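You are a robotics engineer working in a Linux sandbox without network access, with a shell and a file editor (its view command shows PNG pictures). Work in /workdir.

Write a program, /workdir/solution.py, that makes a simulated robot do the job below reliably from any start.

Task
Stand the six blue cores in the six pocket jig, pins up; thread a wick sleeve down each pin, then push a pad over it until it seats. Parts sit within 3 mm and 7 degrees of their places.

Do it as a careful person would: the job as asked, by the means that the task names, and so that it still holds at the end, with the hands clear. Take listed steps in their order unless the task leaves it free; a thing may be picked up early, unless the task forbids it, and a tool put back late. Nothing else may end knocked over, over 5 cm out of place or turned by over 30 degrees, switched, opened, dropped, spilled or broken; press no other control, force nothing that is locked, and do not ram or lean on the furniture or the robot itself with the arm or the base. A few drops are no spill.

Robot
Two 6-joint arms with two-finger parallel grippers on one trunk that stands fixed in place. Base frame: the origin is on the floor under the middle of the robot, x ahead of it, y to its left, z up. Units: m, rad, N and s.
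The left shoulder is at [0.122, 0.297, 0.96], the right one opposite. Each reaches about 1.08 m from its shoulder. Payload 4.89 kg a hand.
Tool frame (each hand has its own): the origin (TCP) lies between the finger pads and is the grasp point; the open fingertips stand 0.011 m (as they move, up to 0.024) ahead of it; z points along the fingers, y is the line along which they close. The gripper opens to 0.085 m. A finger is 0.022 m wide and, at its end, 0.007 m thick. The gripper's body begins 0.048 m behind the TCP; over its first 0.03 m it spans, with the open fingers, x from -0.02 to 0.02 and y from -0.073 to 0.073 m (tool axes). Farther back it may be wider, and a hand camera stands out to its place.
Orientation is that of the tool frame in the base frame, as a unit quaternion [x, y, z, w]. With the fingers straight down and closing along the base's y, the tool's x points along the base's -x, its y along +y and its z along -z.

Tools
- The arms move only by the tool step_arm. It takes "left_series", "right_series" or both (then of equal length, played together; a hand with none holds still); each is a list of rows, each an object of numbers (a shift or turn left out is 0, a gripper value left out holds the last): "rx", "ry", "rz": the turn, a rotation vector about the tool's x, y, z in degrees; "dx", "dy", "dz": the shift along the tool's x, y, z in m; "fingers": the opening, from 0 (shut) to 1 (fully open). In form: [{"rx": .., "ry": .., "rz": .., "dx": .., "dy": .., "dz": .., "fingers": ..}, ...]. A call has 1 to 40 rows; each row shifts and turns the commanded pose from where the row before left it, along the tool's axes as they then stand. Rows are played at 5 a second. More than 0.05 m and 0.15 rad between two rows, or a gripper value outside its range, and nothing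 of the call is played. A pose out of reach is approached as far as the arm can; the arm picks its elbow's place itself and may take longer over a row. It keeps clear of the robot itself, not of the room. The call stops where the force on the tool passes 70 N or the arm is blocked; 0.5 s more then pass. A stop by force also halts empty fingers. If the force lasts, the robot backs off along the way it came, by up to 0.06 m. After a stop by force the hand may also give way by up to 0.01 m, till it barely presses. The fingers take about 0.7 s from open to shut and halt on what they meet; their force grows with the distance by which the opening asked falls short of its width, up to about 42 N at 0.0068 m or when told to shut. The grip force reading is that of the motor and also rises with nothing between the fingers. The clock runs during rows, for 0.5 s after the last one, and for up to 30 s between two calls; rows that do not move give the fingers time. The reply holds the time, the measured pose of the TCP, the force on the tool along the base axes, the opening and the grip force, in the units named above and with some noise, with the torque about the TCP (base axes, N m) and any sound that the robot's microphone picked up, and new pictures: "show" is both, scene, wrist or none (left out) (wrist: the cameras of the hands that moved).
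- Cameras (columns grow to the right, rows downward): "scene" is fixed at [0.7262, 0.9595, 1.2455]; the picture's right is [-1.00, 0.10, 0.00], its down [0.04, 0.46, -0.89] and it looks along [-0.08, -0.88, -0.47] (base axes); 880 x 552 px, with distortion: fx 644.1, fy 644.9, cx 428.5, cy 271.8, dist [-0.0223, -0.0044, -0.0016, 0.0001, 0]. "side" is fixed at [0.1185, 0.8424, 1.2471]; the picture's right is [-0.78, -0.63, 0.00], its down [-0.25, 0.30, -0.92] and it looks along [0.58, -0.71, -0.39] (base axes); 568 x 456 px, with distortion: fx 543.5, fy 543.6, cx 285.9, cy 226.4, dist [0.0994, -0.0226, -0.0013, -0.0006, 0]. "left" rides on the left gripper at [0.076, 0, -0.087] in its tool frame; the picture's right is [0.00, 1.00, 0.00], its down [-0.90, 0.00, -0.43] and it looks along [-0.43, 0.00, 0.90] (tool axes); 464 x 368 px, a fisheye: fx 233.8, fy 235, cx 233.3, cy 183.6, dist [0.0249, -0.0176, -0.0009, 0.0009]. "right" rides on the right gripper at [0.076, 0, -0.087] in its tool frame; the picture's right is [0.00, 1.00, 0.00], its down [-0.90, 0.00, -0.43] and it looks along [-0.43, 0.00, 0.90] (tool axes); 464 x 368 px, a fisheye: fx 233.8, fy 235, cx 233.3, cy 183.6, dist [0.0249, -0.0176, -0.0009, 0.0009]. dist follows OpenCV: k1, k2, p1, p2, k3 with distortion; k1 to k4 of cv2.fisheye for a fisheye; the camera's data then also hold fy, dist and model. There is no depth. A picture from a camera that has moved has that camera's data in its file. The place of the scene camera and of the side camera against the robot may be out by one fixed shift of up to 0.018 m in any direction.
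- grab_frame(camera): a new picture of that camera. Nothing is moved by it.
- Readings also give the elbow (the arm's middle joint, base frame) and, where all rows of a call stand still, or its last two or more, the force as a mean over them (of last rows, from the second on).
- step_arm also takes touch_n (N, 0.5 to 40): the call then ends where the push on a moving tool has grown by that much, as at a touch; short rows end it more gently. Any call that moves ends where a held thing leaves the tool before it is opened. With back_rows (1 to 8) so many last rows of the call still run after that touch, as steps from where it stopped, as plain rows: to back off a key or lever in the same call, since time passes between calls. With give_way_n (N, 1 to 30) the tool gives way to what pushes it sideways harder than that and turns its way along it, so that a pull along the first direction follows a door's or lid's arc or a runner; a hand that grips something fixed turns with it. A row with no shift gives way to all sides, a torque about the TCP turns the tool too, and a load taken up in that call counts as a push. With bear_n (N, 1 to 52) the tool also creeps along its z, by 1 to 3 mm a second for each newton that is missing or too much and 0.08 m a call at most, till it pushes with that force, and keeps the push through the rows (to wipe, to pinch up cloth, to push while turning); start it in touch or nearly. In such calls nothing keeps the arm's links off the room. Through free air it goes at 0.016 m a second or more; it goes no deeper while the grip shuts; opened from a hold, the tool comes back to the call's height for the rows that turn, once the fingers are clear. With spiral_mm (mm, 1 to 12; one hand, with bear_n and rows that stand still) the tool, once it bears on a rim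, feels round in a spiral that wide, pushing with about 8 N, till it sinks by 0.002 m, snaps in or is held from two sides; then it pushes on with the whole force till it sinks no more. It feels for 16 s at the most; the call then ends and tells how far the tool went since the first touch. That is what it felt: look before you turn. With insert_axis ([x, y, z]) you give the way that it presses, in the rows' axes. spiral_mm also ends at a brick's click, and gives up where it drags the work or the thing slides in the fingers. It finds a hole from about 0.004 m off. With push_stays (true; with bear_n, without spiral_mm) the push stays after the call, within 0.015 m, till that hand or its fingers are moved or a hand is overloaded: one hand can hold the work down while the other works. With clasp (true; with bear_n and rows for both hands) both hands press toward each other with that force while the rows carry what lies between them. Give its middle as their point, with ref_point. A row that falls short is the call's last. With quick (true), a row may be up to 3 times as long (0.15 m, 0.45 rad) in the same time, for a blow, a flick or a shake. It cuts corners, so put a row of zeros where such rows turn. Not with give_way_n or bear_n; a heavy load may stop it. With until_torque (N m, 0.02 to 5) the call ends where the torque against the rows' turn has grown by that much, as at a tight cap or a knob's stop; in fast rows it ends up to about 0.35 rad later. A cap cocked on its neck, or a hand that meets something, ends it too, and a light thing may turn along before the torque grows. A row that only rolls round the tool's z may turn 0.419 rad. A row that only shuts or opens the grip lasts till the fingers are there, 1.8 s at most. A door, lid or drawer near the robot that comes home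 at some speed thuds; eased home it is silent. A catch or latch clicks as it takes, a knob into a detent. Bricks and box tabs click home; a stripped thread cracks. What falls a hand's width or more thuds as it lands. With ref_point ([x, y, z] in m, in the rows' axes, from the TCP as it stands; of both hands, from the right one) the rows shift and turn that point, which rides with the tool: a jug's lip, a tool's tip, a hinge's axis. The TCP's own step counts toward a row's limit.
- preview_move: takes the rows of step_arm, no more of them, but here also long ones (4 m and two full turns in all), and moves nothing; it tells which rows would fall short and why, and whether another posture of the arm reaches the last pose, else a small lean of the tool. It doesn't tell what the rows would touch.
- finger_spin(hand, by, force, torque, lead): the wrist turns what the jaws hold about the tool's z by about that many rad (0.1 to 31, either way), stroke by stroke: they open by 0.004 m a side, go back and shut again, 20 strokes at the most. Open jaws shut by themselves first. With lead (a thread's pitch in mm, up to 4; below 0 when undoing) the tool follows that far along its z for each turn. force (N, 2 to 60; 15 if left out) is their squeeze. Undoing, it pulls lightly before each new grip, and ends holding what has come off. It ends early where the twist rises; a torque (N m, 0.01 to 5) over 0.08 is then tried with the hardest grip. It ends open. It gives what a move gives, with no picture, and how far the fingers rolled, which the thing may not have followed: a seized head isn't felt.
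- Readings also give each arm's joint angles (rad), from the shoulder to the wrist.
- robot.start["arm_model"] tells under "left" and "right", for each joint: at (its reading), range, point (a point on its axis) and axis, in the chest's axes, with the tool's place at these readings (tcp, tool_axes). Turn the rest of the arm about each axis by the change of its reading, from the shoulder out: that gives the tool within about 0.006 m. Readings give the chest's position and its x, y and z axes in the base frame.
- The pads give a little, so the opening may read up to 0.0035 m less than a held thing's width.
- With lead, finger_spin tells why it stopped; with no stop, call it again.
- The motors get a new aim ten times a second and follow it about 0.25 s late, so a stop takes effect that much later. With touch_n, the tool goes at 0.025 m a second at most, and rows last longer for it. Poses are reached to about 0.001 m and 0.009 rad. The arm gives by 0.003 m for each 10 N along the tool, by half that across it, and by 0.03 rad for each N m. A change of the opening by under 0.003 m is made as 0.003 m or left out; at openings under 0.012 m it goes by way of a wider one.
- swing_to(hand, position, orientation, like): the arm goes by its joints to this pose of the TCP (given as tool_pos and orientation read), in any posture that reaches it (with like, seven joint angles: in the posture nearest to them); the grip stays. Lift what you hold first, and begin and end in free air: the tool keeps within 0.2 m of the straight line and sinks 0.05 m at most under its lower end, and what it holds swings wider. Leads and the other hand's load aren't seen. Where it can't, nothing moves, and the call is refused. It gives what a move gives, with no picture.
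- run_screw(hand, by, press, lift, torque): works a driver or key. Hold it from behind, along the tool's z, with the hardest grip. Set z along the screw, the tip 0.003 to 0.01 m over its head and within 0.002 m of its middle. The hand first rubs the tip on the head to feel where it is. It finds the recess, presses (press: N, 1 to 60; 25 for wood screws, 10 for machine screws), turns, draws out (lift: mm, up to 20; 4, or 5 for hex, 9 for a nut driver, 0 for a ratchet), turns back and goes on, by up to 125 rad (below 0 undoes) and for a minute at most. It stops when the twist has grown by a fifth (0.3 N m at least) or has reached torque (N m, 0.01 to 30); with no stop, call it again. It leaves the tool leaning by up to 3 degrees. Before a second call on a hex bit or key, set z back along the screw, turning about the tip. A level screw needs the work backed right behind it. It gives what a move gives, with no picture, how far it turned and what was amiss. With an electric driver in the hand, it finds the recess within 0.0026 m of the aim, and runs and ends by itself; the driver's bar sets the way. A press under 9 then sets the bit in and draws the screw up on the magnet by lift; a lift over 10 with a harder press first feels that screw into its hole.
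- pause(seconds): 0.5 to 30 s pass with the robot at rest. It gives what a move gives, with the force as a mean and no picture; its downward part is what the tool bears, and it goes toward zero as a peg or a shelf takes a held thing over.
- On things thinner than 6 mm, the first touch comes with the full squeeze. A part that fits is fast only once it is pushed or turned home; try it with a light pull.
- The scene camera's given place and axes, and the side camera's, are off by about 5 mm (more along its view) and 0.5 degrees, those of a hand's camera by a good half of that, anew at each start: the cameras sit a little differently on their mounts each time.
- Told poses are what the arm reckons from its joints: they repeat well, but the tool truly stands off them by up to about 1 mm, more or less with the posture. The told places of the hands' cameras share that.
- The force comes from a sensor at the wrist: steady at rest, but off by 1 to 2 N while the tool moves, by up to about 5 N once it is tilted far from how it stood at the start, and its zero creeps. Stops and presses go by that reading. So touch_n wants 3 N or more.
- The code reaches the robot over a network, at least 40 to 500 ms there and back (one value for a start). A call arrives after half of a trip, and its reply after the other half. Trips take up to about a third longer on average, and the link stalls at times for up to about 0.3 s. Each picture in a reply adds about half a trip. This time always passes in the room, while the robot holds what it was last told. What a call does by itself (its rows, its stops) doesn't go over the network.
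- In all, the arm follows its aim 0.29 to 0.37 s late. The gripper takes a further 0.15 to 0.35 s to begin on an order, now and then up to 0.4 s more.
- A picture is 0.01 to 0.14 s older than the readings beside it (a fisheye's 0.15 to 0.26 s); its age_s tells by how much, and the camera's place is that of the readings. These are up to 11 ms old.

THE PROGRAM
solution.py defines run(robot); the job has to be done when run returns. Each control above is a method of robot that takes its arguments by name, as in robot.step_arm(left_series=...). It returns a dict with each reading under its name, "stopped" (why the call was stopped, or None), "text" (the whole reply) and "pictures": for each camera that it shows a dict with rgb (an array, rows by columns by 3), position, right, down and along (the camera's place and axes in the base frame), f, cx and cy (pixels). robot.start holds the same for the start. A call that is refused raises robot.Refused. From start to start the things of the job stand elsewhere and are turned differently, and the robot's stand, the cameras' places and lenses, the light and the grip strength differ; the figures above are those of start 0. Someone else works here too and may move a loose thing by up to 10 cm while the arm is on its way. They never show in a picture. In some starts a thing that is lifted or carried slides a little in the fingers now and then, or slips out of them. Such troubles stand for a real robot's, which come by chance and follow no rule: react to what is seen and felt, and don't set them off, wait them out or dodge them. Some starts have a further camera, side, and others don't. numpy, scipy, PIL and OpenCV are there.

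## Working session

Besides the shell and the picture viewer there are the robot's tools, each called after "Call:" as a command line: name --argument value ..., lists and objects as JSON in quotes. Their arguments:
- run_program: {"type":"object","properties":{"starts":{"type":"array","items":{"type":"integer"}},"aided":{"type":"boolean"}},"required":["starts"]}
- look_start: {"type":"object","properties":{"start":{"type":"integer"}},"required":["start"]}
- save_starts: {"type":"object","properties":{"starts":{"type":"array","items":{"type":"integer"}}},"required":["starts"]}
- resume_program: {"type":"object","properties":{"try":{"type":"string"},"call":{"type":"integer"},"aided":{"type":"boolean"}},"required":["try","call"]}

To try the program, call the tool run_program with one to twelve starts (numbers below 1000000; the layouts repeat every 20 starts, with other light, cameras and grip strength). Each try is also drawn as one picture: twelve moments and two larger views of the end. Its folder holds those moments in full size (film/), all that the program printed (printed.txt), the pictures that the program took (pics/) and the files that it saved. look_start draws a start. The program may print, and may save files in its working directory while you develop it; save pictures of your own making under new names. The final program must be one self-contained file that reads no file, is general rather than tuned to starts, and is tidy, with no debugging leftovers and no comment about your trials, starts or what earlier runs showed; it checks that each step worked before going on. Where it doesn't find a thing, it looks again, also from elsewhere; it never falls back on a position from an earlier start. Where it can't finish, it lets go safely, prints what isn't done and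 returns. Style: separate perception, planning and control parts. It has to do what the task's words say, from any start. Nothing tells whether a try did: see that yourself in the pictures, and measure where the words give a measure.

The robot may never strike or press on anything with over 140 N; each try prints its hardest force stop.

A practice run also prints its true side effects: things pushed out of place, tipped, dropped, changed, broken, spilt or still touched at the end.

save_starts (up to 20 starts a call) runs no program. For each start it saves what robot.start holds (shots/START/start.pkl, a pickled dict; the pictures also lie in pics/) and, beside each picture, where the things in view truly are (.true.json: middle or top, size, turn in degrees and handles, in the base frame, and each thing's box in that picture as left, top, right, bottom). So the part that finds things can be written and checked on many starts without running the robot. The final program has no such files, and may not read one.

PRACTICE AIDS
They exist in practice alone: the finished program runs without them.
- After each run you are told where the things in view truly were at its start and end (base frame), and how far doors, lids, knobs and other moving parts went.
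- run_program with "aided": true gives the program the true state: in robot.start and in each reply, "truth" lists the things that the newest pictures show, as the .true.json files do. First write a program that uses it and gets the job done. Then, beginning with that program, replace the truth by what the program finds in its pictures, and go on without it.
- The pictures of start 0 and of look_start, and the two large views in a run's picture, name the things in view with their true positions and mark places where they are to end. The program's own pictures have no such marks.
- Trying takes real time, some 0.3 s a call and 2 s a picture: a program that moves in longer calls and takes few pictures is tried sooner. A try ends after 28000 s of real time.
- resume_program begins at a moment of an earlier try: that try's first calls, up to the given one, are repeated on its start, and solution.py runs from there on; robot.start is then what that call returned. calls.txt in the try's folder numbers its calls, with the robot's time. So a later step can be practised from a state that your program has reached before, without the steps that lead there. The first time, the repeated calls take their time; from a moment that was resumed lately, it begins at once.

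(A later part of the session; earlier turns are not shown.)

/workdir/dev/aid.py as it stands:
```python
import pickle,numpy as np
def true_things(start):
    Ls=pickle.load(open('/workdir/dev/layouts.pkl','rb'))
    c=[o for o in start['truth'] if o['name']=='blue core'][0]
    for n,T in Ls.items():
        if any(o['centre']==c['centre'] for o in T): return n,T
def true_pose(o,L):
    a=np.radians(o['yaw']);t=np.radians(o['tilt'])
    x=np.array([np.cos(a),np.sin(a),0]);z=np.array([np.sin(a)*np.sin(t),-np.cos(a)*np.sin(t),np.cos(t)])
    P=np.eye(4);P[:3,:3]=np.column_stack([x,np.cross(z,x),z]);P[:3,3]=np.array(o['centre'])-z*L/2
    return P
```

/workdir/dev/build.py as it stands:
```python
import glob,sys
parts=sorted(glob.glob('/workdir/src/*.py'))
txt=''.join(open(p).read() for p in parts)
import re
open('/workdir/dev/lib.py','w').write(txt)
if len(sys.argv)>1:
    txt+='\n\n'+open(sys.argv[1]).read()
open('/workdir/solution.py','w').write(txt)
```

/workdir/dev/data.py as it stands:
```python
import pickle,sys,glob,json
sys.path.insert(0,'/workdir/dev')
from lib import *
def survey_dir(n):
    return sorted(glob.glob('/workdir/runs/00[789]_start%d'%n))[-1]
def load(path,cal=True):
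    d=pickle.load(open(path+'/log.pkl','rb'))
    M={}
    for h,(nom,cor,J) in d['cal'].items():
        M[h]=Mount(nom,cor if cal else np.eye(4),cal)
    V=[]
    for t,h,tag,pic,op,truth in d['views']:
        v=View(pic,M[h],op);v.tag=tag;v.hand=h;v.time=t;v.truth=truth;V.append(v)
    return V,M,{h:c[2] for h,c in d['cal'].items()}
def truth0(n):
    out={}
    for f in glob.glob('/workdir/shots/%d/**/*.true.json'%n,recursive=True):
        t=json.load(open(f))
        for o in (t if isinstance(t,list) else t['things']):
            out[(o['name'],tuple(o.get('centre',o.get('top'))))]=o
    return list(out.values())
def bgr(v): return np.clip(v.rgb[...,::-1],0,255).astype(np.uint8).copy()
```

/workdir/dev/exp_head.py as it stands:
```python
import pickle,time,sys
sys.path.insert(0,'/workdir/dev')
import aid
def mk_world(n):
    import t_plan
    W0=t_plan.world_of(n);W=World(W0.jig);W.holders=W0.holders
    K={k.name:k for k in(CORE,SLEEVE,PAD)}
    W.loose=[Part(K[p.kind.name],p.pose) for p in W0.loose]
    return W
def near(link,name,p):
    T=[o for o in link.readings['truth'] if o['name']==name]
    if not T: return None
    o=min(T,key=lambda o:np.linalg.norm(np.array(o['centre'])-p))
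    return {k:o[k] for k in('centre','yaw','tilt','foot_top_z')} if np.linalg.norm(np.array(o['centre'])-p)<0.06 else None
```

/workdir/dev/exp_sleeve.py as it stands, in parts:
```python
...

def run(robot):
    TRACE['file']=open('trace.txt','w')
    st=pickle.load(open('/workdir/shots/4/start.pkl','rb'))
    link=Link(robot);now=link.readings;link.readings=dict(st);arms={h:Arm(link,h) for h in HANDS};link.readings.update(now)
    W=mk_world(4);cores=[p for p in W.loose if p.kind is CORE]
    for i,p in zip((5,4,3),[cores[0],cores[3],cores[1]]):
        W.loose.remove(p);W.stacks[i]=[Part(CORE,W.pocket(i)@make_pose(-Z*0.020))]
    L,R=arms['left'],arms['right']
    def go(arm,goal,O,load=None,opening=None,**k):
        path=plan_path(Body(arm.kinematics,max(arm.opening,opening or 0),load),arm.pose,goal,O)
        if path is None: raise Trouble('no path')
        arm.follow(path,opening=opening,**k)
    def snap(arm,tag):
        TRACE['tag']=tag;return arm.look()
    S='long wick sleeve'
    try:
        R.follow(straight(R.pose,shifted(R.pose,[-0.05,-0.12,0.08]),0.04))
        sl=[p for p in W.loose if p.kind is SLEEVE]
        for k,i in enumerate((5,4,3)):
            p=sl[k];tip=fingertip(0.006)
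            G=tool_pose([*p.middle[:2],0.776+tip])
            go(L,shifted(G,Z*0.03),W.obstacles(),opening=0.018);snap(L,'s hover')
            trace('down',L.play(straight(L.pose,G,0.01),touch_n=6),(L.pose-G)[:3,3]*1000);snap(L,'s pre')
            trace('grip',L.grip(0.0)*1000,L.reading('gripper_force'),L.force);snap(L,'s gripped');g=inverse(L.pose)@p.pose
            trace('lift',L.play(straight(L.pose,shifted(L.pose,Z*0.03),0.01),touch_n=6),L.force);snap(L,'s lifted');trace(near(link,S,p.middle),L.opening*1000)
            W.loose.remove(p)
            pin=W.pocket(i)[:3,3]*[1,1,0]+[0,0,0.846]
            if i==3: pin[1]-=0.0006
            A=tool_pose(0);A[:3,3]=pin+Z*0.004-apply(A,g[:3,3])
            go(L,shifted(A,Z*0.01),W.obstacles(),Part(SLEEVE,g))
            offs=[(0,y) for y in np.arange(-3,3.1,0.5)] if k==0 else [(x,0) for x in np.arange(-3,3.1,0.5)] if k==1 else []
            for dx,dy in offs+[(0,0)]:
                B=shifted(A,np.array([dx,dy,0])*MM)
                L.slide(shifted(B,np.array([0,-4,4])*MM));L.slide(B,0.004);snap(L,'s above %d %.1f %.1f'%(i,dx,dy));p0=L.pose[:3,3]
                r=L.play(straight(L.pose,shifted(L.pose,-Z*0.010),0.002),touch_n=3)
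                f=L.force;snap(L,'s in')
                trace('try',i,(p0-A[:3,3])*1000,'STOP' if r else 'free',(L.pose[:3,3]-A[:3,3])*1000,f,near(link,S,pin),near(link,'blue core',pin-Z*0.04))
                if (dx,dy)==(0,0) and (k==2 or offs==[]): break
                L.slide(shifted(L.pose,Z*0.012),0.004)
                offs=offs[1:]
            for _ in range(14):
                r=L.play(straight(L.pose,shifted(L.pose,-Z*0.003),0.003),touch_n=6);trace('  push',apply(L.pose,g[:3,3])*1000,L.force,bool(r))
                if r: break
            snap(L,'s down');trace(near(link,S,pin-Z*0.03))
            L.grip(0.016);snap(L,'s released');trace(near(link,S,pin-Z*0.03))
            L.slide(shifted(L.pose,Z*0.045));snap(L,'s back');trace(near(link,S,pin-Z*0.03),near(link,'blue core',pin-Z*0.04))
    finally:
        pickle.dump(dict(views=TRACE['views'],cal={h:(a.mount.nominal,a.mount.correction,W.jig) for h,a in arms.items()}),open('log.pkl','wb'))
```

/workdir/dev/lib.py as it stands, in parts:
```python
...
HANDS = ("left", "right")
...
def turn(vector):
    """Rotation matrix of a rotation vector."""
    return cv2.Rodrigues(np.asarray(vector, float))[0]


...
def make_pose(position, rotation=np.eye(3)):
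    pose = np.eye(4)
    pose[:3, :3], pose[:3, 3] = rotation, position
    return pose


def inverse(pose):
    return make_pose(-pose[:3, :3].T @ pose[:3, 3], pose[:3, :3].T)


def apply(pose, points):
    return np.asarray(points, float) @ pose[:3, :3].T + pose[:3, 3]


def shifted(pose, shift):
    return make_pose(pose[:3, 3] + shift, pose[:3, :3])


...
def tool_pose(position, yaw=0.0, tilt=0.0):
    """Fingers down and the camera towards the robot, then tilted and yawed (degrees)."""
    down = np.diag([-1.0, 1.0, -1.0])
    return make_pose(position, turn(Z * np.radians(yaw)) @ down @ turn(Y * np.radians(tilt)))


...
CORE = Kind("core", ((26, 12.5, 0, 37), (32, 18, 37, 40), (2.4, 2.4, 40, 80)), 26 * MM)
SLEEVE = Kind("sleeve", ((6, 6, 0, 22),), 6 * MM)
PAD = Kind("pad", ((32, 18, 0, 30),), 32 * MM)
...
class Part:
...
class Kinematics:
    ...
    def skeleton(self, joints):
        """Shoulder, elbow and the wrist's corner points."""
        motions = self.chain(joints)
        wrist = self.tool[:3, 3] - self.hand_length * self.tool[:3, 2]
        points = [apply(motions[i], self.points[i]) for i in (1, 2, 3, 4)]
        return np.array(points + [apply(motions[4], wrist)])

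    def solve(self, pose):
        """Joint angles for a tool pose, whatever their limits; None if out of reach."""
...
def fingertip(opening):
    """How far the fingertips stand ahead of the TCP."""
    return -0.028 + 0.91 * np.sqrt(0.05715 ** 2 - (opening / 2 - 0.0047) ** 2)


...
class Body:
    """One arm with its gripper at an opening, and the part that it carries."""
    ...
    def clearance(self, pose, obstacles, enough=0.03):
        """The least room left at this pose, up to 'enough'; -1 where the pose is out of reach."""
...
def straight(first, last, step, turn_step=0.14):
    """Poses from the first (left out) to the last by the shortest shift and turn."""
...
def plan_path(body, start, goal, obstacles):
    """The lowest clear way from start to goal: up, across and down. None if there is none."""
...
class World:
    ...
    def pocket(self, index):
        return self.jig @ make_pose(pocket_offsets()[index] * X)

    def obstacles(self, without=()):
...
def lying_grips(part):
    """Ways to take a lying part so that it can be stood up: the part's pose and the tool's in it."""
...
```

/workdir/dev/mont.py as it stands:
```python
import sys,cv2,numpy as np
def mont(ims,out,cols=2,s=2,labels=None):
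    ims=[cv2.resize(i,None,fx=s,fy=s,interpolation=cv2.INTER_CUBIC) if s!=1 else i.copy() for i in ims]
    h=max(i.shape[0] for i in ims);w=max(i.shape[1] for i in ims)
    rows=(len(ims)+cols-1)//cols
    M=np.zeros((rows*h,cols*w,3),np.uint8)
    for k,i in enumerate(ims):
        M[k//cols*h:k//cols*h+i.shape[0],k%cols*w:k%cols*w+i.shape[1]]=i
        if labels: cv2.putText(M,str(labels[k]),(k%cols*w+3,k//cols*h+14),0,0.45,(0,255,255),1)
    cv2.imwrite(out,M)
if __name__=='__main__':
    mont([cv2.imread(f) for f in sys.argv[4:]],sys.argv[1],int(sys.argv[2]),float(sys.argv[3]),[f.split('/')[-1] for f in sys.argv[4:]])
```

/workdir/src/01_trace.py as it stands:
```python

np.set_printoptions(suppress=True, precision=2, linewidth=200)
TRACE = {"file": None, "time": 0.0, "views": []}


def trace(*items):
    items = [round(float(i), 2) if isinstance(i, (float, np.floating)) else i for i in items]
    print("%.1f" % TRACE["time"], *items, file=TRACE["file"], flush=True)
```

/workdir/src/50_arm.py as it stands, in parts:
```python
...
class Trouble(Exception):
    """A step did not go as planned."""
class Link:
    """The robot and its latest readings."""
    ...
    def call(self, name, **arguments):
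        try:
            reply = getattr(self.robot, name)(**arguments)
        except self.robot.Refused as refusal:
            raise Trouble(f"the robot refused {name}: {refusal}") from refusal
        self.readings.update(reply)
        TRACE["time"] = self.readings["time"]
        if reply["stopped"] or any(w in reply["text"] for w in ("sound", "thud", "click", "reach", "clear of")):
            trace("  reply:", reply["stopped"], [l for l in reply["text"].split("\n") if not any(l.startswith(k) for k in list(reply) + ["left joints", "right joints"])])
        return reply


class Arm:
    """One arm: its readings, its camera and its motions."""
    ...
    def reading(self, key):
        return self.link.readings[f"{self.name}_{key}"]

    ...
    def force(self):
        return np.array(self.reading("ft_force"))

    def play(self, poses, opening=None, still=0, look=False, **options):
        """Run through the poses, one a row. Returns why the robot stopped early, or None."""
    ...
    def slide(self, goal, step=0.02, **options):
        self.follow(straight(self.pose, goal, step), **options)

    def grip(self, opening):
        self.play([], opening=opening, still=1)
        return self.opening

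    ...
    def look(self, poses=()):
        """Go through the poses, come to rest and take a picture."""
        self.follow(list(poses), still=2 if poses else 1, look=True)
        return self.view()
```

View /workdir/pics/a.png

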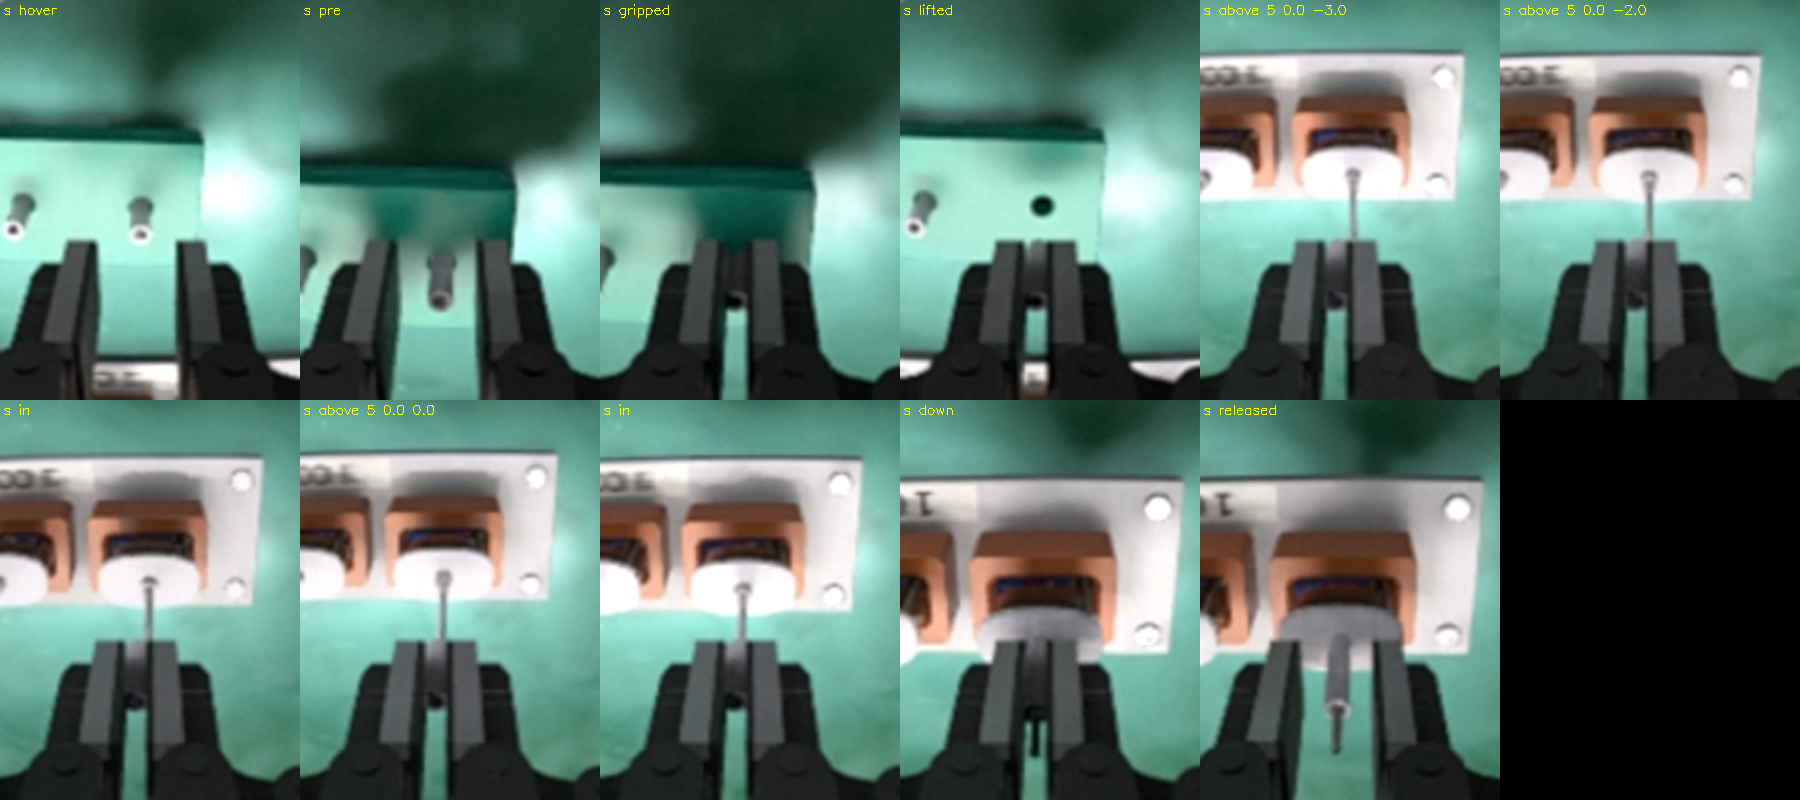

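```bash
cd /workdir && python3 - <<'E'
s=open('/workdir/src/50_arm.py').read()
a=s.index('        TRACE["time"] = self.readings["time"]');b=s.index('        return reply')
s=s[:a]+'        trace_call(name, arguments, reply)\n'+s[b:]
open('/workdir/src/50_arm.py','w').write(s)
open('/workdir/src/01_trace.py','w').write('''

np.set_printoptions(suppress=True, precision=2, linewidth=200)
TRACE = {"file": None, "calls": None, "time": 0.0, "views": [], "count": 0}


def trace(*items):
    items = [round(float(i), 2) if isinstance(i, (float, np.floating)) else i for i in items]
    print("%.1f" % TRACE["time"], *items, file=TRACE["file"], flush=True)


def trace_call(name, arguments, reply):
    TRACE["time"] = reply["time"]
    TRACE["count"] += 1
    extra = [l for l in reply["text"].split("\\n") if not any(l.startswith(k) for k in list(reply) + ["left joints", "right joints", "stopped in row"])]
    if TRACE["calls"] is None:
        TRACE["calls"] = open("moves.txt", "w")
    for hand in HANDS:
        rows = arguments.get(hand + "_series")
        if rows:
            options = {k: v for k, v in arguments.items() if "series" not in k}
            print(TRACE["count"], reply["time"], hand, len(rows), rows[0].get("fingers"), options, np.array(reply[hand + "_tool_pos"]) * 1000, reply[hand + "_ft_force"], reply[hand + "_width"], (reply["stopped"] or "")[:60], extra, file=TRACE["calls"], flush=True)
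    if extra:
        trace("  reply:", extra)
''')
head=open('/workdir/dev/exp_head.py').read()
body='''
def run(robot):
    TRACE['file']=open('trace.txt','w')
    st=pickle.load(open('/workdir/shots/4/start.pkl','rb'))
    link=Link(robot);now=link.readings;link.readings=dict(st);arms={h:Arm(link,h) for h in HANDS};link.readings.update(now)
    W=mk_world(4);cores=[p for p in W.loose if p.kind is CORE]
    for i,p in zip((5,4,3),[cores[0],cores[3],cores[1]]):
        W.loose.remove(p);W.stacks[i]=[Part(CORE,W.pocket(i)@make_pose(-Z*0.020))]
    W.loose.remove([p for p in W.loose if p.kind is SLEEVE][0])
    L,R=arms['left'],arms['right']
    def go(arm,goal,O,load=None,opening=None,**k):
        path=plan_path(Body(arm.kinematics,max(arm.opening,opening or 0),load),arm.pose,goal,O)
        if path is None: raise Trouble('no path')
        arm.play(path,opening=opening,**k)
    def snap(arm,tag):
        TRACE['tag']=tag;return arm.look()
    S='long wick sleeve';P='bored pad'
    try:
        pin=np.array([0.790,0.1795,0.846])
        trace(L.pose[:3,3]*1000)
        L.play(straight(L.pose,shifted(L.pose,Z*0.045),0.02));trace(L.pose[:3,3]*1000)
        L.play([],still=3);trace(L.pose[:3,3]*1000)
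        L.grip(0.004);trace(L.opening*1000)
        G=tool_pose([0.790,0.1795,0.834+fingertip(0.004)]);L.play(straight(L.pose,shifted(G,Z*0.02),0.01));L.play(straight(L.pose,shifted(G,Z*0.003),0.004))
        for _ in range(9):
            L.play([shifted(L.pose,-Z*0.002)]);trace(' push',(L.pose-G)[:3,3]*1000,L.force)
            if L.force[2]>38: break
        snap(L,'pushed');trace(near(link,S,pin))
        L.play(straight(L.pose,shifted(L.pose,Z*0.06),0.02));snap(L,'up');trace(L.pose[:3,3]*1000,near(link,S,pin),near(link,'blue core',pin-Z*0.04))
        pads=[p for p in W.loose if p.kind is PAD]
        for i,p,wanted in ((5,pads[2],False),(4,pads[3],True)):
            O=W.obstacles([p]+W.stacks[i]);best=None
            for pose,g,deg,high in lying_grips(p):
                if Body(L.kinematics,0.044).clearance(pose@g,O)<0.001: continue
                for yaw in(0,np.pi):
                    T=W.pocket(i)@make_pose(Z*0.020,turn(Z*yaw))@g
                    if Body(L.kinematics,0.036).clearance(T,O)>0.0005 and T[0,2]>0 and best is None and high==wanted: best=(pose,g,T,deg,high)
            if best is None: trace('none',i);continue
            pose,g,T,deg,high=best;trace('pad',i,deg,high)
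            go(L,shifted(pose@g,Z*0.04),W.obstacles(),opening=0.044);snap(L,'hover')
            trace('down',L.play(straight(L.pose,pose@g,0.01),touch_n=6),(L.pose-pose@g)[:3,3]*1000,L.force);snap(L,'pre')
            trace('grip',L.grip(0.0)*1000,L.reading('gripper_force'),L.force);snap(L,'gripped');trace(near(link,P,p.middle))
            L.slide(shifted(L.pose,Z*0.04));snap(L,'lifted');trace(near(link,P,p.middle),L.opening*1000)
            W.loose.remove(p)
            go(L,shifted(T,Z*0.05),W.obstacles(),Part(PAD,inverse(g)));snap(L,'above');trace('above',near(link,P,L.pose[:3,3]),apply(L.pose@inverse(g),Z*0.015)*1000)
            L.play(straight(L.pose,shifted(T,Z*0.034),0.004),touch_n=4);snap(L,'on pin')
            for _ in range(30):
                L.play([shifted(L.pose,-Z*0.002)]);trace(' push',(L.pose-T)[:3,3]*1000,L.force)
                if L.force[2]>28 or (L.pose-T)[2,3]<-0.005: break
            snap(L,'pushed');trace(near(link,P,T[:3,3]),near(link,S,T[:3,3]),near(link,'blue core',T[:3,3]))
            L.grip(0.036);snap(L,'released');trace(L.pose[:3,3]*1000,near(link,P,T[:3,3]))
            L.play(straight(L.pose,shifted(L.pose,-L.pose[:3,2]*0.04),0.02));snap(L,'back');trace(L.pose[:3,3]*1000,near(link,P,T[:3,3]),near(link,S,T[:3,3]),near(link,'blue core',T[:3,3]))
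            W.stacks[i].append(Part(PAD,W.pocket(i)@make_pose(Z*0.02)))
    finally:
        pickle.dump(dict(views=TRACE['views'],cal={h:(a.mount.nominal,a.mount.correction,W.jig) for h,a in arms.items()}),open('log.pkl','wb'))
'''
open('/workdir/dev/exp_pad.py','w').write(head+body)
E
python3 dev/build.py dev/exp_pad.py
```

```text
(no output)
```

Call:
resume_program --try "012_start4" --call 169 --aided true

```text
start 4: the program ran to its end; ended at 294 s after 47 calls; force stops 0; side effects: none; picture: runs/013_start4/film.png
truly, at the start (base frame, m): blue core middle [0.712, 0.428, 0.773], turned 84.0 degrees; long wick sleeve middle [0.694, 0.148, 0.776], turned -92.0 degrees; blue core middle [0.701, 0.372, 0.773], turned 80.0 degrees; long wick sleeve middle [0.693, 0.114, 0.776], turned -92.0 degrees; blue core middle [0.691, 0.317, 0.773], turned 73.0 degrees; long wick sleeve middle [0.692, 0.08, 0.776], turned -92.0 degrees; blue core middle [0.805, 0.41, 0.773], turned -102.0 degrees; long wick sleeve middle [0.691, 0.046, 0.776], turned -92.0 degrees; blue core middle [0.794, 0.355, 0.773], turned -107.0 degrees; long wick sleeve middle [0.689, 0.012, 0.776], turned -92.0 degrees; blue core middle [0.784, 0.3, 0.773], turned -98.0 degrees; long wick sleeve middle [0.688, -0.022, 0.776], turned -92.0 degrees; bored pad middle [0.688, -0.225, 0.769], turned 35.0 degrees; bored pad middle [0.654, -0.102, 0.769], turned -148.0 degrees; bored pad middle [0.628, 0.005, 0.769], turned 117.0 degrees; bored pad middle [0.625, 0.096, 0.769], turned 22.0 degrees
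truly, at the end (base frame, m): blue core middle [0.79, 0.18, 0.806], turned 90.0 degrees; blue core middle [0.79, 0.083, 0.806], turned 90.0 degrees; long wick sleeve middle [0.693, 0.114, 0.776], turned -92.0 degrees; blue core middle [0.691, 0.317, 0.773], turned 73.0 degrees; long wick sleeve middle [0.692, 0.08, 0.776], turned -92.0 degrees; blue core middle [0.79, 0.132, 0.806], turned 90.0 degrees; long wick sleeve middle [0.691, 0.046, 0.776], turned -92.0 degrees; blue core middle [0.794, 0.355, 0.773], turned -107.0 degrees; long wick sleeve middle [0.689, 0.012, 0.776], turned -92.0 degrees; blue core middle [0.784, 0.3, 0.773], turned -98.0 degrees; long wick sleeve middle [0.688, -0.022, 0.776], turned -92.0 degrees; bored pad middle [0.688, -0.225, 0.769], turned 35.0 degrees; bored pad middle [0.654, -0.102, 0.769], turned -148.0 degrees; bored pad middle [0.79, 0.179, 0.823], turned 89.0 degrees; bored pad middle [0.625, 0.096, 0.769], turned 22.0 degrees; bored pad middle [0.601, -0.315, 0.769], turned 163.0 degrees
```

```bash
cd /workdir && cat runs/013*/trace.txt | sed -e "s/'centre': //g; s/'foot_top_z'://g; s/'yaw': /y/g; s/'tilt': /t/g" | cut -c1-230
```

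```text
0.0 [791.6 179.5 841.5]
238.8 [789.8 179.  879. ]
240.1 [789.7 179.  878.7]
241.4 4.0
244.9  push [-0.1  -0.6   0.85] [ 0.  -0.4  0. ]
245.8  push [ 0.   -0.6  -0.65] [ 0.4 -0.1  1. ]
246.7  push [ 0.2  -0.5  -0.85] [ 0.  -0.2  3.7]
247.6  push [ 0.8  -0.5  -1.05] [-0.1  0.   7.5]
248.5  push [ 1.3  -0.5  -1.15] [-0.1  0.5 11.4]
249.4  push [ 1.2  -0.2  -1.25] [-0.3  0.5 15. ]
250.3  push [ 1.1  -0.4  -1.45] [-0.2  1.3 18.6]
251.2  push [ 1.5  -0.2  -1.65] [-0.2  2.1 19.2]
252.1  push [ 2.2   0.   -1.25] [-1.5  1.9 24.3]
253.0 {[0.792, 0.18, 0.822], y-93.0, t3,  [0.811, 0.833]}
255.5 [790.5 179.  902.5] {[0.79, 0.18, 0.823], y-93.0, t0,  [0.812, 0.834]} {[0.79, 0.179, 0.806], y90.0, t0,  [0.766, 0.846]}
255.5 pad 5 45 False
261.3 down None [-0.21 -0.36  0.17] [ 1.1  0.4 -0.6]
264.3 grip 16.8 22.9 [ 1.  -0.2 -0.2]
265.3 {[0.628, 0.004, 0.77], y118.0, t90,  [0.76, 0.781]}
267.5 {[0.628, 0.005, 0.81], y118.0, t90,  [0.799, 0.82]} 16.8
273.3 above {[0.789, 0.18, 0.873], y95.0, t0,  [0.858, 0.888]} [790.03 180.46 871.84]
276.9  push [-0.27  0.   31.93] [-0.5 -0.3 -0.1]
277.8  push [-0.17  0.1  29.73] [-0.2 -0.3  0. ]
278.7  push [-0.17  0.1  27.73] [-0.1 -0.4  0.2]
279.6  push [ 0.13  0.1  26.73] [-0.5 -0.8  3.2]
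280.6  push [-0.07  0.2  26.53] [-0.4 -0.2  6.3]
281.4  push [ 0.13  0.2  26.53] [-0.4 -0.2  8.4]
282.3  push [ 0.33  0.3  26.33] [-0.8  0.2 12.3]
283.3  push [ 0.23  0.1  26.23] [-0.7  0.7 16.2]
284.1  push [ 0.33  0.   26.13] [-0.7  0.6 19.3]
285.1  push [ 0.03 -0.6  25.23] [-1.6  0.5 23. ]
286.0  push [ 0.43 -0.3  25.23] [-1.1  0.1 24.5]
286.9  push [ 0.13 -0.2  25.13] [-1.1  0.  27.8]
287.8  push [ 0.53 -0.5  24.93] [-1.   0.6 31.1]
288.7 {[0.79, 0.179, 0.848], y95.0, t2,  [0.832, 0.864]} {[0.791, 0.179, 0.822], y-93.0, t3,  [0.811, 0.833]} {[0.79, 0.179, 0.806], y90.0, t0,  [0.765, 0.846]}
291.9 [772.9 180.2 858.7] {[0.79, 0.179, 0.823], y89.0, t0,  [0.808, 0.838]}
294.0 [744.5 179.6 869.2] {[0.79, 0.179, 0.823], y89.0, t0,  [0.808, 0.838]} {[0.79, 0.179, 0.823], y-94.0, t0,  [0.812, 0.834]} {[0.79, 0.18, 0.806], y90.0, t0,  [0.766, 0.846]}
294.0 none 4
```

```bash
cd /workdir && tail -5 runs/013*/moves.txt | cut -c1-200; tail -1 runs/013*/calls.txt; python3 - <<'E'
import sys;sys.path.insert(0,'/workdir/dev')
from data import *
from mont import mont
V,M,J=load('runs/013_start4')
def crop(i,cx=232,cy=205,w=85,h=85): return bgr(V[i])[cy-h:cy+h,cx-w:cx+w]
idx=list(range(1,len(V)))
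mont([crop(i) for i in idx],'pics/a.png',5,2,[V[i].tag for i in idx])
E
```

```text
43 288.7 left 1 None {'show': 'wrist'} [772.7 179.6 858.1] [-0.5, 0.2, 30.7] 0.0168  []
44 291.0 left 1 0.4235294117647058 {} [772.9 180.2 858.6] [-0.5, -0.6, 0.1] 0.036  []
45 291.9 left 1 None {'show': 'wrist'} [772.9 180.2 858.7] [-0.6, -0.1, 0.0] 0.036  []
46 293.1 left 2 None {} [744.5 179.7 869.1] [-0.2, 0.0, 0.0] 0.036  []
47 294.0 left 1 None {'show': 'wrist'} [744.5 179.6 869.2] [-0.2, -0.1, 0.0] 0.036  []
216 294.0 s step_arm
```

View /workdir/pics/a.png

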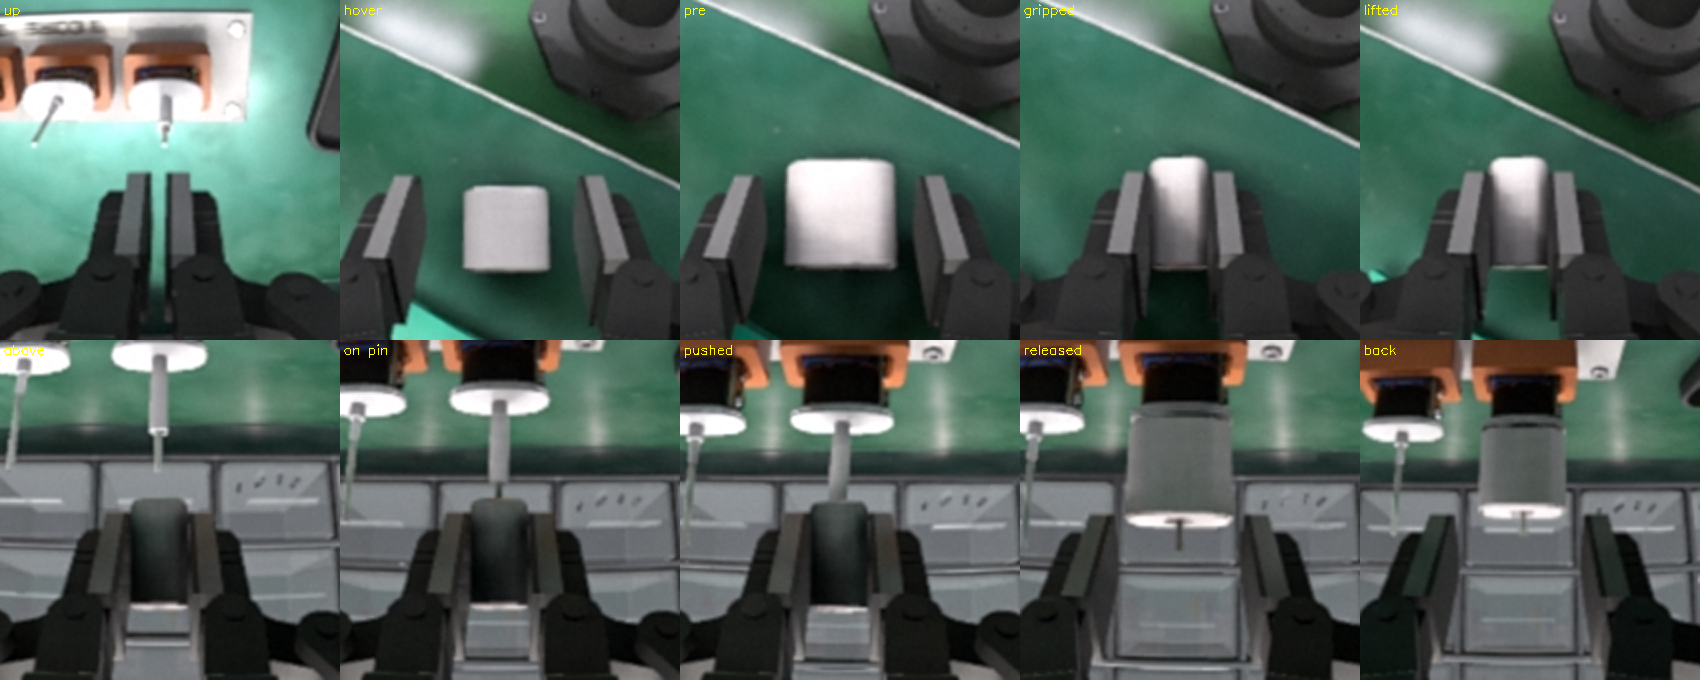

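```bash
cd /workdir && python3 - <<'E'
s=open('/workdir/dev/exp_pad.py').read()
a=s.index("        trace(L.pose[:3,3]*1000)\n");b=s.index("    finally:")
mid='''        pads=[p for p in W.loose if p.kind is PAD];W.loose.remove(pads[2])
        W.stacks[5].append(Part(PAD,W.pocket(5)@make_pose(Z*0.022)))
        G=tool_pose([0.790,0.1795,0.838+fingertip(0.008)])
        go(L,shifted(G,Z*0.02),W.obstacles(),opening=0.008);L.play(straight(L.pose,shifted(G,Z*0.003),0.004));snap(L,'over')
        for _ in range(14):
            L.play([shifted(L.pose,-Z*0.0015)],still=1,look=True);trace(' push',(L.pose-G)[:3,3]*1000,L.force,near(link,P,pin))
            if L.force[2]>38: break
        snap(L,'pushed');trace(near(link,S,pin))
        L.play(straight(L.pose,shifted(L.pose,Z*0.06),0.02));snap(L,'up');trace(L.pose[:3,3]*1000,near(link,P,pin),near(link,S,pin),near(link,'blue core',pin-Z*0.04))
        G=tool_pose([0.790,0.1795,0.820+fingertip(0.03)])
        L.grip(0.038);L.play(straight(L.pose,shifted(G,Z*0.03),0.02));L.play(straight(L.pose,G,0.01))
        for w in (0.033,0.030,0.027):
            L.grip(w);trace(w,L.opening*1000,L.reading('gripper_force'))
        for _ in range(5):
            L.play([shifted(L.pose,Z*0.002)],still=1,look=True);trace(' pull',(L.pose-G)[:3,3]*1000,L.force,near(link,P,pin),near(link,'blue core',pin-Z*0.04))
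        L.grip(0.038);snap(L,'let');trace(near(link,P,pin),near(link,'blue core',pin-Z*0.04))
        L.play(straight(L.pose,shifted(L.pose,Z*0.06),0.02))
        p=pads[3];O=W.obstacles([p])
        for pose,g,deg,high in lying_grips(p):
            if Body(L.kinematics,0.044).clearance(pose@g,O)>0.001: break
        trace(deg,high)
        go(L,shifted(pose@g,Z*0.04),W.obstacles(),opening=0.044)
        for w in (0.031,0.030,0.029,0.028,0.026,0.023):
            L.play(straight(L.pose,pose@g,0.01),touch_n=6)
            L.grip(w);trace(w,L.opening*1000,L.reading('gripper_force'))
            L.slide(shifted(L.pose,Z*0.03));snap(L,'lifted');trace(near(link,P,p.middle),L.opening*1000,L.reading('gripper_force'))
            L.slide(shifted(pose@g,Z*0.001));L.grip(0.044)
'''
open('/workdir/dev/exp_pad2.py','w').write(s[:a]+mid+s[b:])
E
python3 dev/build.py dev/exp_pad2.py
```

```text
(no output)
```

Call:
resume_program --try "013_start4" --call 216 --aided true

```text
start 4: the program crashed; ended at 345 s after 40 calls; force stops 0; side effects: none; picture: runs/014_start4/film.png
truly, at the start (base frame, m): blue core middle [0.712, 0.428, 0.773], turned 84.0 degrees; long wick sleeve middle [0.694, 0.148, 0.776], turned -92.0 degrees; blue core middle [0.701, 0.372, 0.773], turned 80.0 degrees; long wick sleeve middle [0.693, 0.114, 0.776], turned -92.0 degrees; blue core middle [0.691, 0.317, 0.773], turned 73.0 degrees; long wick sleeve middle [0.692, 0.08, 0.776], turned -92.0 degrees; blue core middle [0.805, 0.41, 0.773], turned -102.0 degrees; long wick sleeve middle [0.691, 0.046, 0.776], turned -92.0 degrees; blue core middle [0.794, 0.355, 0.773], turned -107.0 degrees; long wick sleeve middle [0.689, 0.012, 0.776], turned -92.0 degrees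; blue core middle [0.784, 0.3, 0.773], turned -98.0 degrees; long wick sleeve middle [0.688, -0.022, 0.776], turned -92.0 degrees; bored pad middle [0.688, -0.225, 0.769], turned 35.0 degrees; bored pad middle [0.654, -0.102, 0.769], turned -148.0 degrees; bored pad middle [0.628, 0.005, 0.769], turned 117.0 degrees; bored pad middle [0.625, 0.096, 0.769], turned 22.0 degrees
truly, at the end (base frame, m): blue core middle [0.79, 0.18, 0.806], turned 90.0 degrees; blue core middle [0.79, 0.083, 0.806], turned 90.0 degrees; long wick sleeve middle [0.693, 0.114, 0.776], turned -92.0 degrees; blue core middle [0.691, 0.317, 0.773], turned 73.0 degrees; long wick sleeve middle [0.692, 0.08, 0.776], turned -92.0 degrees; blue core middle [0.79, 0.132, 0.806], turned 90.0 degrees; long wick sleeve middle [0.691, 0.046, 0.776], turned -92.0 degrees; blue core middle [0.794, 0.355, 0.773], turned -107.0 degrees; long wick sleeve middle [0.689, 0.012, 0.776], turned -92.0 degrees; blue core middle [0.784, 0.3, 0.773], turned -98.0 degrees; long wick sleeve middle [0.688, -0.022, 0.776], turned -92.0 degrees; bored pad middle [0.688, -0.225, 0.769], turned 35.0 degrees; bored pad middle [0.654, -0.102, 0.769], turned -148.0 degrees; bored pad middle [0.79, 0.18, 0.822], turned 89.0 degrees; bored pad middle [0.625, 0.096, 0.769], turned 22.0 degrees; bored pad middle [0.601, -0.315, 0.769], turned 163.0 degrees
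Traceback (most recent call last):
  File "solution.py", line 838, in run
    L.slide(shifted(pose@g,Z*0.001));L.grip(0.044)
    ~~~~~~~^^^^^^^^^^^^^^^^^^^^^^^^^
  File "solution.py", line 760, in slide
    self.follow(straight(self.pose, goal, step), **options)
    ~~~~~~~~~~~^^^^^^^^^^^^^^^^^^^^^^^^^^^^^^^^^^^^^^^^^^^^
  File "solution.py", line 757, in follow
    raise Trouble(f"the {self.name} arm fell short by {distance / MM:.0f} mm")
<run_path>.Trouble: the left arm fell short by 19 mm
```

```bash
cd /workdir && cat runs/014*/trace.txt | sed -e "s/'centre': //g; s/'foot_top_z'://g; s/'yaw': /y/g; s/'tilt': /t/g" | cut -c1-230
```

```text
299.8  push [0.1 0.7 0.6] [ 0.3 -0.3  0. ] {[0.79, 0.179, 0.823], y89.0, t0,  [0.808, 0.838]}
301.0  push [ 0.   0.5 -0.5] [ 0.5 -0.2 -0.4] {[0.79, 0.179, 0.823], y89.0, t0,  [0.808, 0.838]}
302.1  push [ 0.1  0.4 -0.9] [ 1.1 -0.2  2.3] {[0.79, 0.179, 0.822], y89.0, t0,  [0.807, 0.837]}
303.3  push [ 0.3  0.6 -1.7] [0.3 0.2 4.8] {[0.791, 0.179, 0.821], y89.0, t0,  [0.806, 0.836]}
304.5  push [ 0.3  0.6 -1.7] [0.3 0.1 5.8] {[0.791, 0.179, 0.821], y89.0, t0,  [0.806, 0.836]}
305.6  push [ 0.5  0.6 -1.8] [-0.5  0.3 10.1] {[0.791, 0.179, 0.821], y89.0, t0,  [0.806, 0.836]}
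306.8  push [ 0.4  0.6 -1.8] [-1.   0.4 11.8] {[0.791, 0.179, 0.821], y89.0, t0,  [0.806, 0.836]}
307.9  push [ 0.3  0.7 -1.9] [-0.8 -0.1 15.3] {[0.791, 0.18, 0.821], y89.0, t0,  [0.806, 0.836]}
309.1  push [ 0.7  0.6 -1.9] [-1.9  0.2 17.2] {[0.791, 0.179, 0.821], y89.0, t1,  [0.806, 0.836]}
310.2  push [ 0.5  0.7 -1.9] [-1.5 -0.1 19.4] {[0.791, 0.18, 0.821], y89.0, t0,  [0.806, 0.836]}
311.4  push [ 0.5  0.7 -2. ] [-2.3 -0.1 23. ] {[0.791, 0.18, 0.821], y89.0, t0,  [0.806, 0.836]}
312.6  push [ 1.3  0.6 -2.1] [-3.5  0.5 24.9] {[0.791, 0.179, 0.821], y89.0, t1,  [0.806, 0.836]}
313.7  push [ 1.2  0.6 -2.2] [-3.5 -0.2 28.3] {[0.791, 0.179, 0.821], y89.0, t1,  [0.806, 0.836]}
314.9  push [ 1.1  0.7 -2.2] [-3.8  0.3 30.5] {[0.791, 0.18, 0.821], y89.0, t1,  [0.806, 0.836]}
315.9 None
318.1 [790.5 180.  903.2] {[0.79, 0.18, 0.822], y89.0, t0,  [0.807, 0.837]} None {[0.79, 0.18, 0.806], y90.0, t0,  [0.766, 0.846]}
323.8 0.03 33.2 0.1
325.3 0.03 29.2 0.1
326.4 0.03 27.6 2.2
327.5  pull [-0.3  -0.1   1.25] [ 0.5 -0.3 -0.3] {[0.79, 0.179, 0.823], y89.0, t1,  [0.807, 0.838]} {[0.79, 0.179, 0.807], y90.0, t1,  [0.767, 0.848]}
328.7  pull [-0.1  -0.2   3.45] [ 0.1 -0.4 -1. ] {[0.79, 0.179, 0.825], y89.0, t1,  [0.809, 0.84]} {[0.79, 0.179, 0.809], y90.0, t1,  [0.769, 0.85]}
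329.8  pull [-0.4  -0.2   5.45] [ 0.1 -0.2 -1.4] {[0.79, 0.179, 0.827], y89.0, t1,  [0.811, 0.842]} {[0.79, 0.179, 0.811], y90.0, t1,  [0.771, 0.852]}
331.0  pull [-0.2  -0.1   7.25] [ 0.  -0.6 -1.4] {[0.79, 0.179, 0.829], y89.0, t1,  [0.813, 0.844]} {[0.79, 0.179, 0.813], y90.0, t1,  [0.773, 0.854]}
332.2  pull [-0.3  -0.5   9.25] [ 0.3 -0.4 -1. ] {[0.79, 0.179, 0.831], y89.0, t1,  [0.815, 0.846]} {[0.79, 0.179, 0.815], y90.0, t1,  [0.775, 0.856]}
334.4 {[0.79, 0.18, 0.822], y89.0, t0,  [0.807, 0.837]} {[0.79, 0.18, 0.806], y90.0, t0,  [0.766, 0.846]}
335.8 50 False
341.6 0.03 31.2 0.2
343.6 {[0.625, 0.096, 0.769], y22.0, t90,  [0.76, 0.779]} 31.6 0.1
```

```bash
cd /workdir && tail -22 runs/014*/moves.txt | cut -c1-220
```

```text
19 317.2 left 3 None {} [790.5 180.1 903. ] [0.3, -0.4, -1.4] 0.0084  []
20 318.1 left 1 None {'show': 'wrist'} [790.5 180.  903.2] [0.3, -0.4, -0.8] 0.0084  []
21 319.7 left 1 0.44705882352941173 {} [790.4 179.9 903.2] [0.4, -0.3, -0.9] 0.0384  []
22 320.8 left 2 None {} [790.4 180.2 873.6] [0.4, -0.4, -0.2] 0.0384  []
23 322.5 left 4 None {} [789.9 179.  843.1] [0.3, -0.7, -0.2] 0.0384  []
24 323.8 left 1 0.38823529411764707 {} [789.9 179.  843.1] [0.3, -0.3, -0.4] 0.0332  []
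25 325.3 left 1 0.3529411764705882 {} [789.9 179.1 843.3] [0.4, -0.4, -0.6] 0.0292  []
26 326.4 left 1 0.3176470588235294 {} [789.9 179.1 843.4] [0.5, -0.2, 0.0] 0.0276  []
27 327.5 left 2 None {'show': 'wrist'} [789.7 179.4 844.4] [0.5, -0.3, -0.3] 0.0276  []
28 328.7 left 2 None {'show': 'wrist'} [789.9 179.3 846.6] [0.1, -0.4, -1.0] 0.0276  []
29 329.8 left 2 None {'show': 'wrist'} [789.6 179.3 848.6] [0.1, -0.2, -1.4] 0.0276  []
30 331.0 left 2 None {'show': 'wrist'} [789.8 179.4 850.4] [0.0, -0.6, -1.4] 0.0276  []
31 332.2 left 2 None {'show': 'wrist'} [789.7 179.  852.4] [0.3, -0.4, -1.0] 0.0276  []
32 333.5 left 1 0.44705882352941173 {} [789.7 179.2 853.6] [0.4, -0.4, -1.2] 0.0384  []
33 334.4 left 1 None {'show': 'wrist'} [789.7 179.3 853.6] [0.4, -0.3, -1.1] 0.0384  []
34 335.8 left 3 None {} [789.6 179.3 912.6] [0.3, -0.3, -0.9] 0.0384  []
35 338.8 left 11 0.5176470588235293 {} [628.6  86.2 827.3] [-0.2, -0.2, 0.3] 0.0444  []
36 340.3 left 5 None {'touch_n': 6} [628.9  86.4 807.5] [-0.7, 0.1, 0.5] 0.0444  []
37 341.6 left 1 0.36470588235294116 {} [628.9  86.4 807.5] [-0.2, -0.1, 0.5] 0.0312  []
38 342.7 left 2 None {} [629.3  86.2 837.2] [-0.6, -0.2, 0.0] 0.0316  []
39 343.6 left 1 None {'show': 'wrist'} [629.2  86.3 837.1] [-0.5, 0.1, 0.2] 0.0316  []
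40 344.8 left 3 None {} [628.9  86.4 807.2] [0.0, -0.4, 0.3] 0.0312  []
```

```bash
cd /workdir && cat >> dev/exp_head.py <<'E'
def resume(robot,n):
    TRACE['file']=open('trace.txt','w')
    st=pickle.load(open('/workdir/shots/%d/start.pkl'%n,'rb'))
    link=Link(robot);now=link.readings;link.readings=dict(st);arms={h:Arm(link,h) for h in HANDS};link.readings.update(now)
    return link,arms['left'],arms['right']
def go(arm,goal,O,load=None,opening=None,**k):
    path=plan_path(Body(arm.kinematics,max(arm.opening,opening or 0),load),arm.pose,goal,O)
    if path is None: raise Trouble('no path')
    arm.play(path,opening=opening,**k)
def snap(arm,tag):
    TRACE['tag']=tag;return arm.look()
def dump(L,R,W):
    pickle.dump(dict(views=TRACE['views'],cal={a.name:(a.mount.nominal,a.mount.correction,W.jig) for a in(L,R)}),open('log.pkl','wb'))
S='long wick sleeve';P='bored pad';C='blue core'
E
cp dev/exp_head.py dev/exp_x.py; cat >> dev/exp_x.py <<'E'
def run(robot):
    link,L,R=resume(robot,4)
    W=mk_world(4);cores=[p for p in W.loose if p.kind is CORE]
    for i,p in zip((5,4,3),[cores[0],cores[3],cores[1]]):
        W.loose.remove(p);W.stacks[i]=[Part(CORE,W.pocket(i)@make_pose(-Z*0.020))]
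    pads=[p for p in W.loose if p.kind is PAD];W.loose.remove(pads[2]);p=pads[3];O=W.obstacles([p])
    try:
        trace(link.readings['text'])
        for pose,g,deg,high in lying_grips(p):
            if Body(L.kinematics,0.044).clearance(pose@g,O)>0.001: break
        trace(pose@g,L.kinematics.solve(pose@g),L.kinematics.limits.T,L.kinematics.skeleton(L.kinematics.solve(pose@g)))
        trace(R.pose[:3,3])
        R.play(straight(R.pose,shifted(R.pose,[-0.05,-0.2,0.05]),0.04))
        L.grip(0.044)
        for w in (0.031,0.030,0.029,0.028,0.026,0.023):
            L.play(straight(L.pose,pose@g,0.01),touch_n=6);trace((L.pose-pose@g)[:3,3]*1000)
            L.grip(w);trace(w*1000,L.opening*1000,L.reading('gripper_force'))
            L.play(straight(L.pose,shifted(L.pose,Z*0.03),0.02));snap(L,'lifted');trace(near(link,P,p.middle),L.opening*1000,L.reading('gripper_force'))
            L.play(straight(L.pose,shifted(pose@g,Z*0.001),0.02));L.grip(0.044)
    finally: dump(L,R,W)
E
python3 dev/build.py dev/exp_x.py; tail -1 runs/014*/calls.txt
```

```text
256 344.8 s step_arm
```

Call:
resume_program --try "014_start4" --call 256 --aided true

```text
start 4: the program ran to its end; ended at 390 s after 38 calls; force stops 0; side effects: none; picture: runs/015_start4/film.png
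truly, at the start (base frame, m): blue core middle [0.712, 0.428, 0.773], turned 84.0 degrees; long wick sleeve middle [0.694, 0.148, 0.776], turned -92.0 degrees; blue core middle [0.701, 0.372, 0.773], turned 80.0 degrees; long wick sleeve middle [0.693, 0.114, 0.776], turned -92.0 degrees; blue core middle [0.691, 0.317, 0.773], turned 73.0 degrees; long wick sleeve middle [0.692, 0.08, 0.776], turned -92.0 degrees; blue core middle [0.805, 0.41, 0.773], turned -102.0 degrees; long wick sleeve middle [0.691, 0.046, 0.776], turned -92.0 degrees; blue core middle [0.794, 0.355, 0.773], turned -107.0 degrees; long wick sleeve middle [0.689, 0.012, 0.776], turned -92.0 degrees; blue core middle [0.784, 0.3, 0.773], turned -98.0 degrees; long wick sleeve middle [0.688, -0.022, 0.776], turned -92.0 degrees; bored pad middle [0.688, -0.225, 0.769], turned 35.0 degrees; bored pad middle [0.654, -0.102, 0.769], turned -148.0 degrees; bored pad middle [0.628, 0.005, 0.769], turned 117.0 degrees; bored pad middle [0.625, 0.096, 0.769], turned 22.0 degrees
truly, at the end (base frame, m): blue core middle [0.79, 0.18, 0.806], turned 90.0 degrees; blue core middle [0.79, 0.083, 0.806], turned 90.0 degrees; long wick sleeve middle [0.693, 0.114, 0.776], turned -92.0 degrees; blue core middle [0.691, 0.317, 0.773], turned 73.0 degrees; long wick sleeve middle [0.692, 0.08, 0.776], turned -92.0 degrees; blue core middle [0.79, 0.132, 0.806], turned 90.0 degrees; long wick sleeve middle [0.691, 0.046, 0.776], turned -92.0 degrees; blue core middle [0.794, 0.355, 0.773], turned -107.0 degrees; long wick sleeve middle [0.689, 0.012, 0.776], turned -92.0 degrees; blue core middle [0.784, 0.3, 0.773], turned -98.0 degrees; long wick sleeve middle [0.688, -0.022, 0.776], turned -92.0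 degrees; bored pad middle [0.688, -0.225, 0.769], turned 35.0 degrees; bored pad middle [0.654, -0.102, 0.769], turned -148.0 degrees; bored pad middle [0.79, 0.18, 0.822], turned 89.0 degrees; bored pad middle [0.624, 0.097, 0.769], turned 22.0 degrees; bored pad middle [0.601, -0.315, 0.769], turned 163.0 degrees
```

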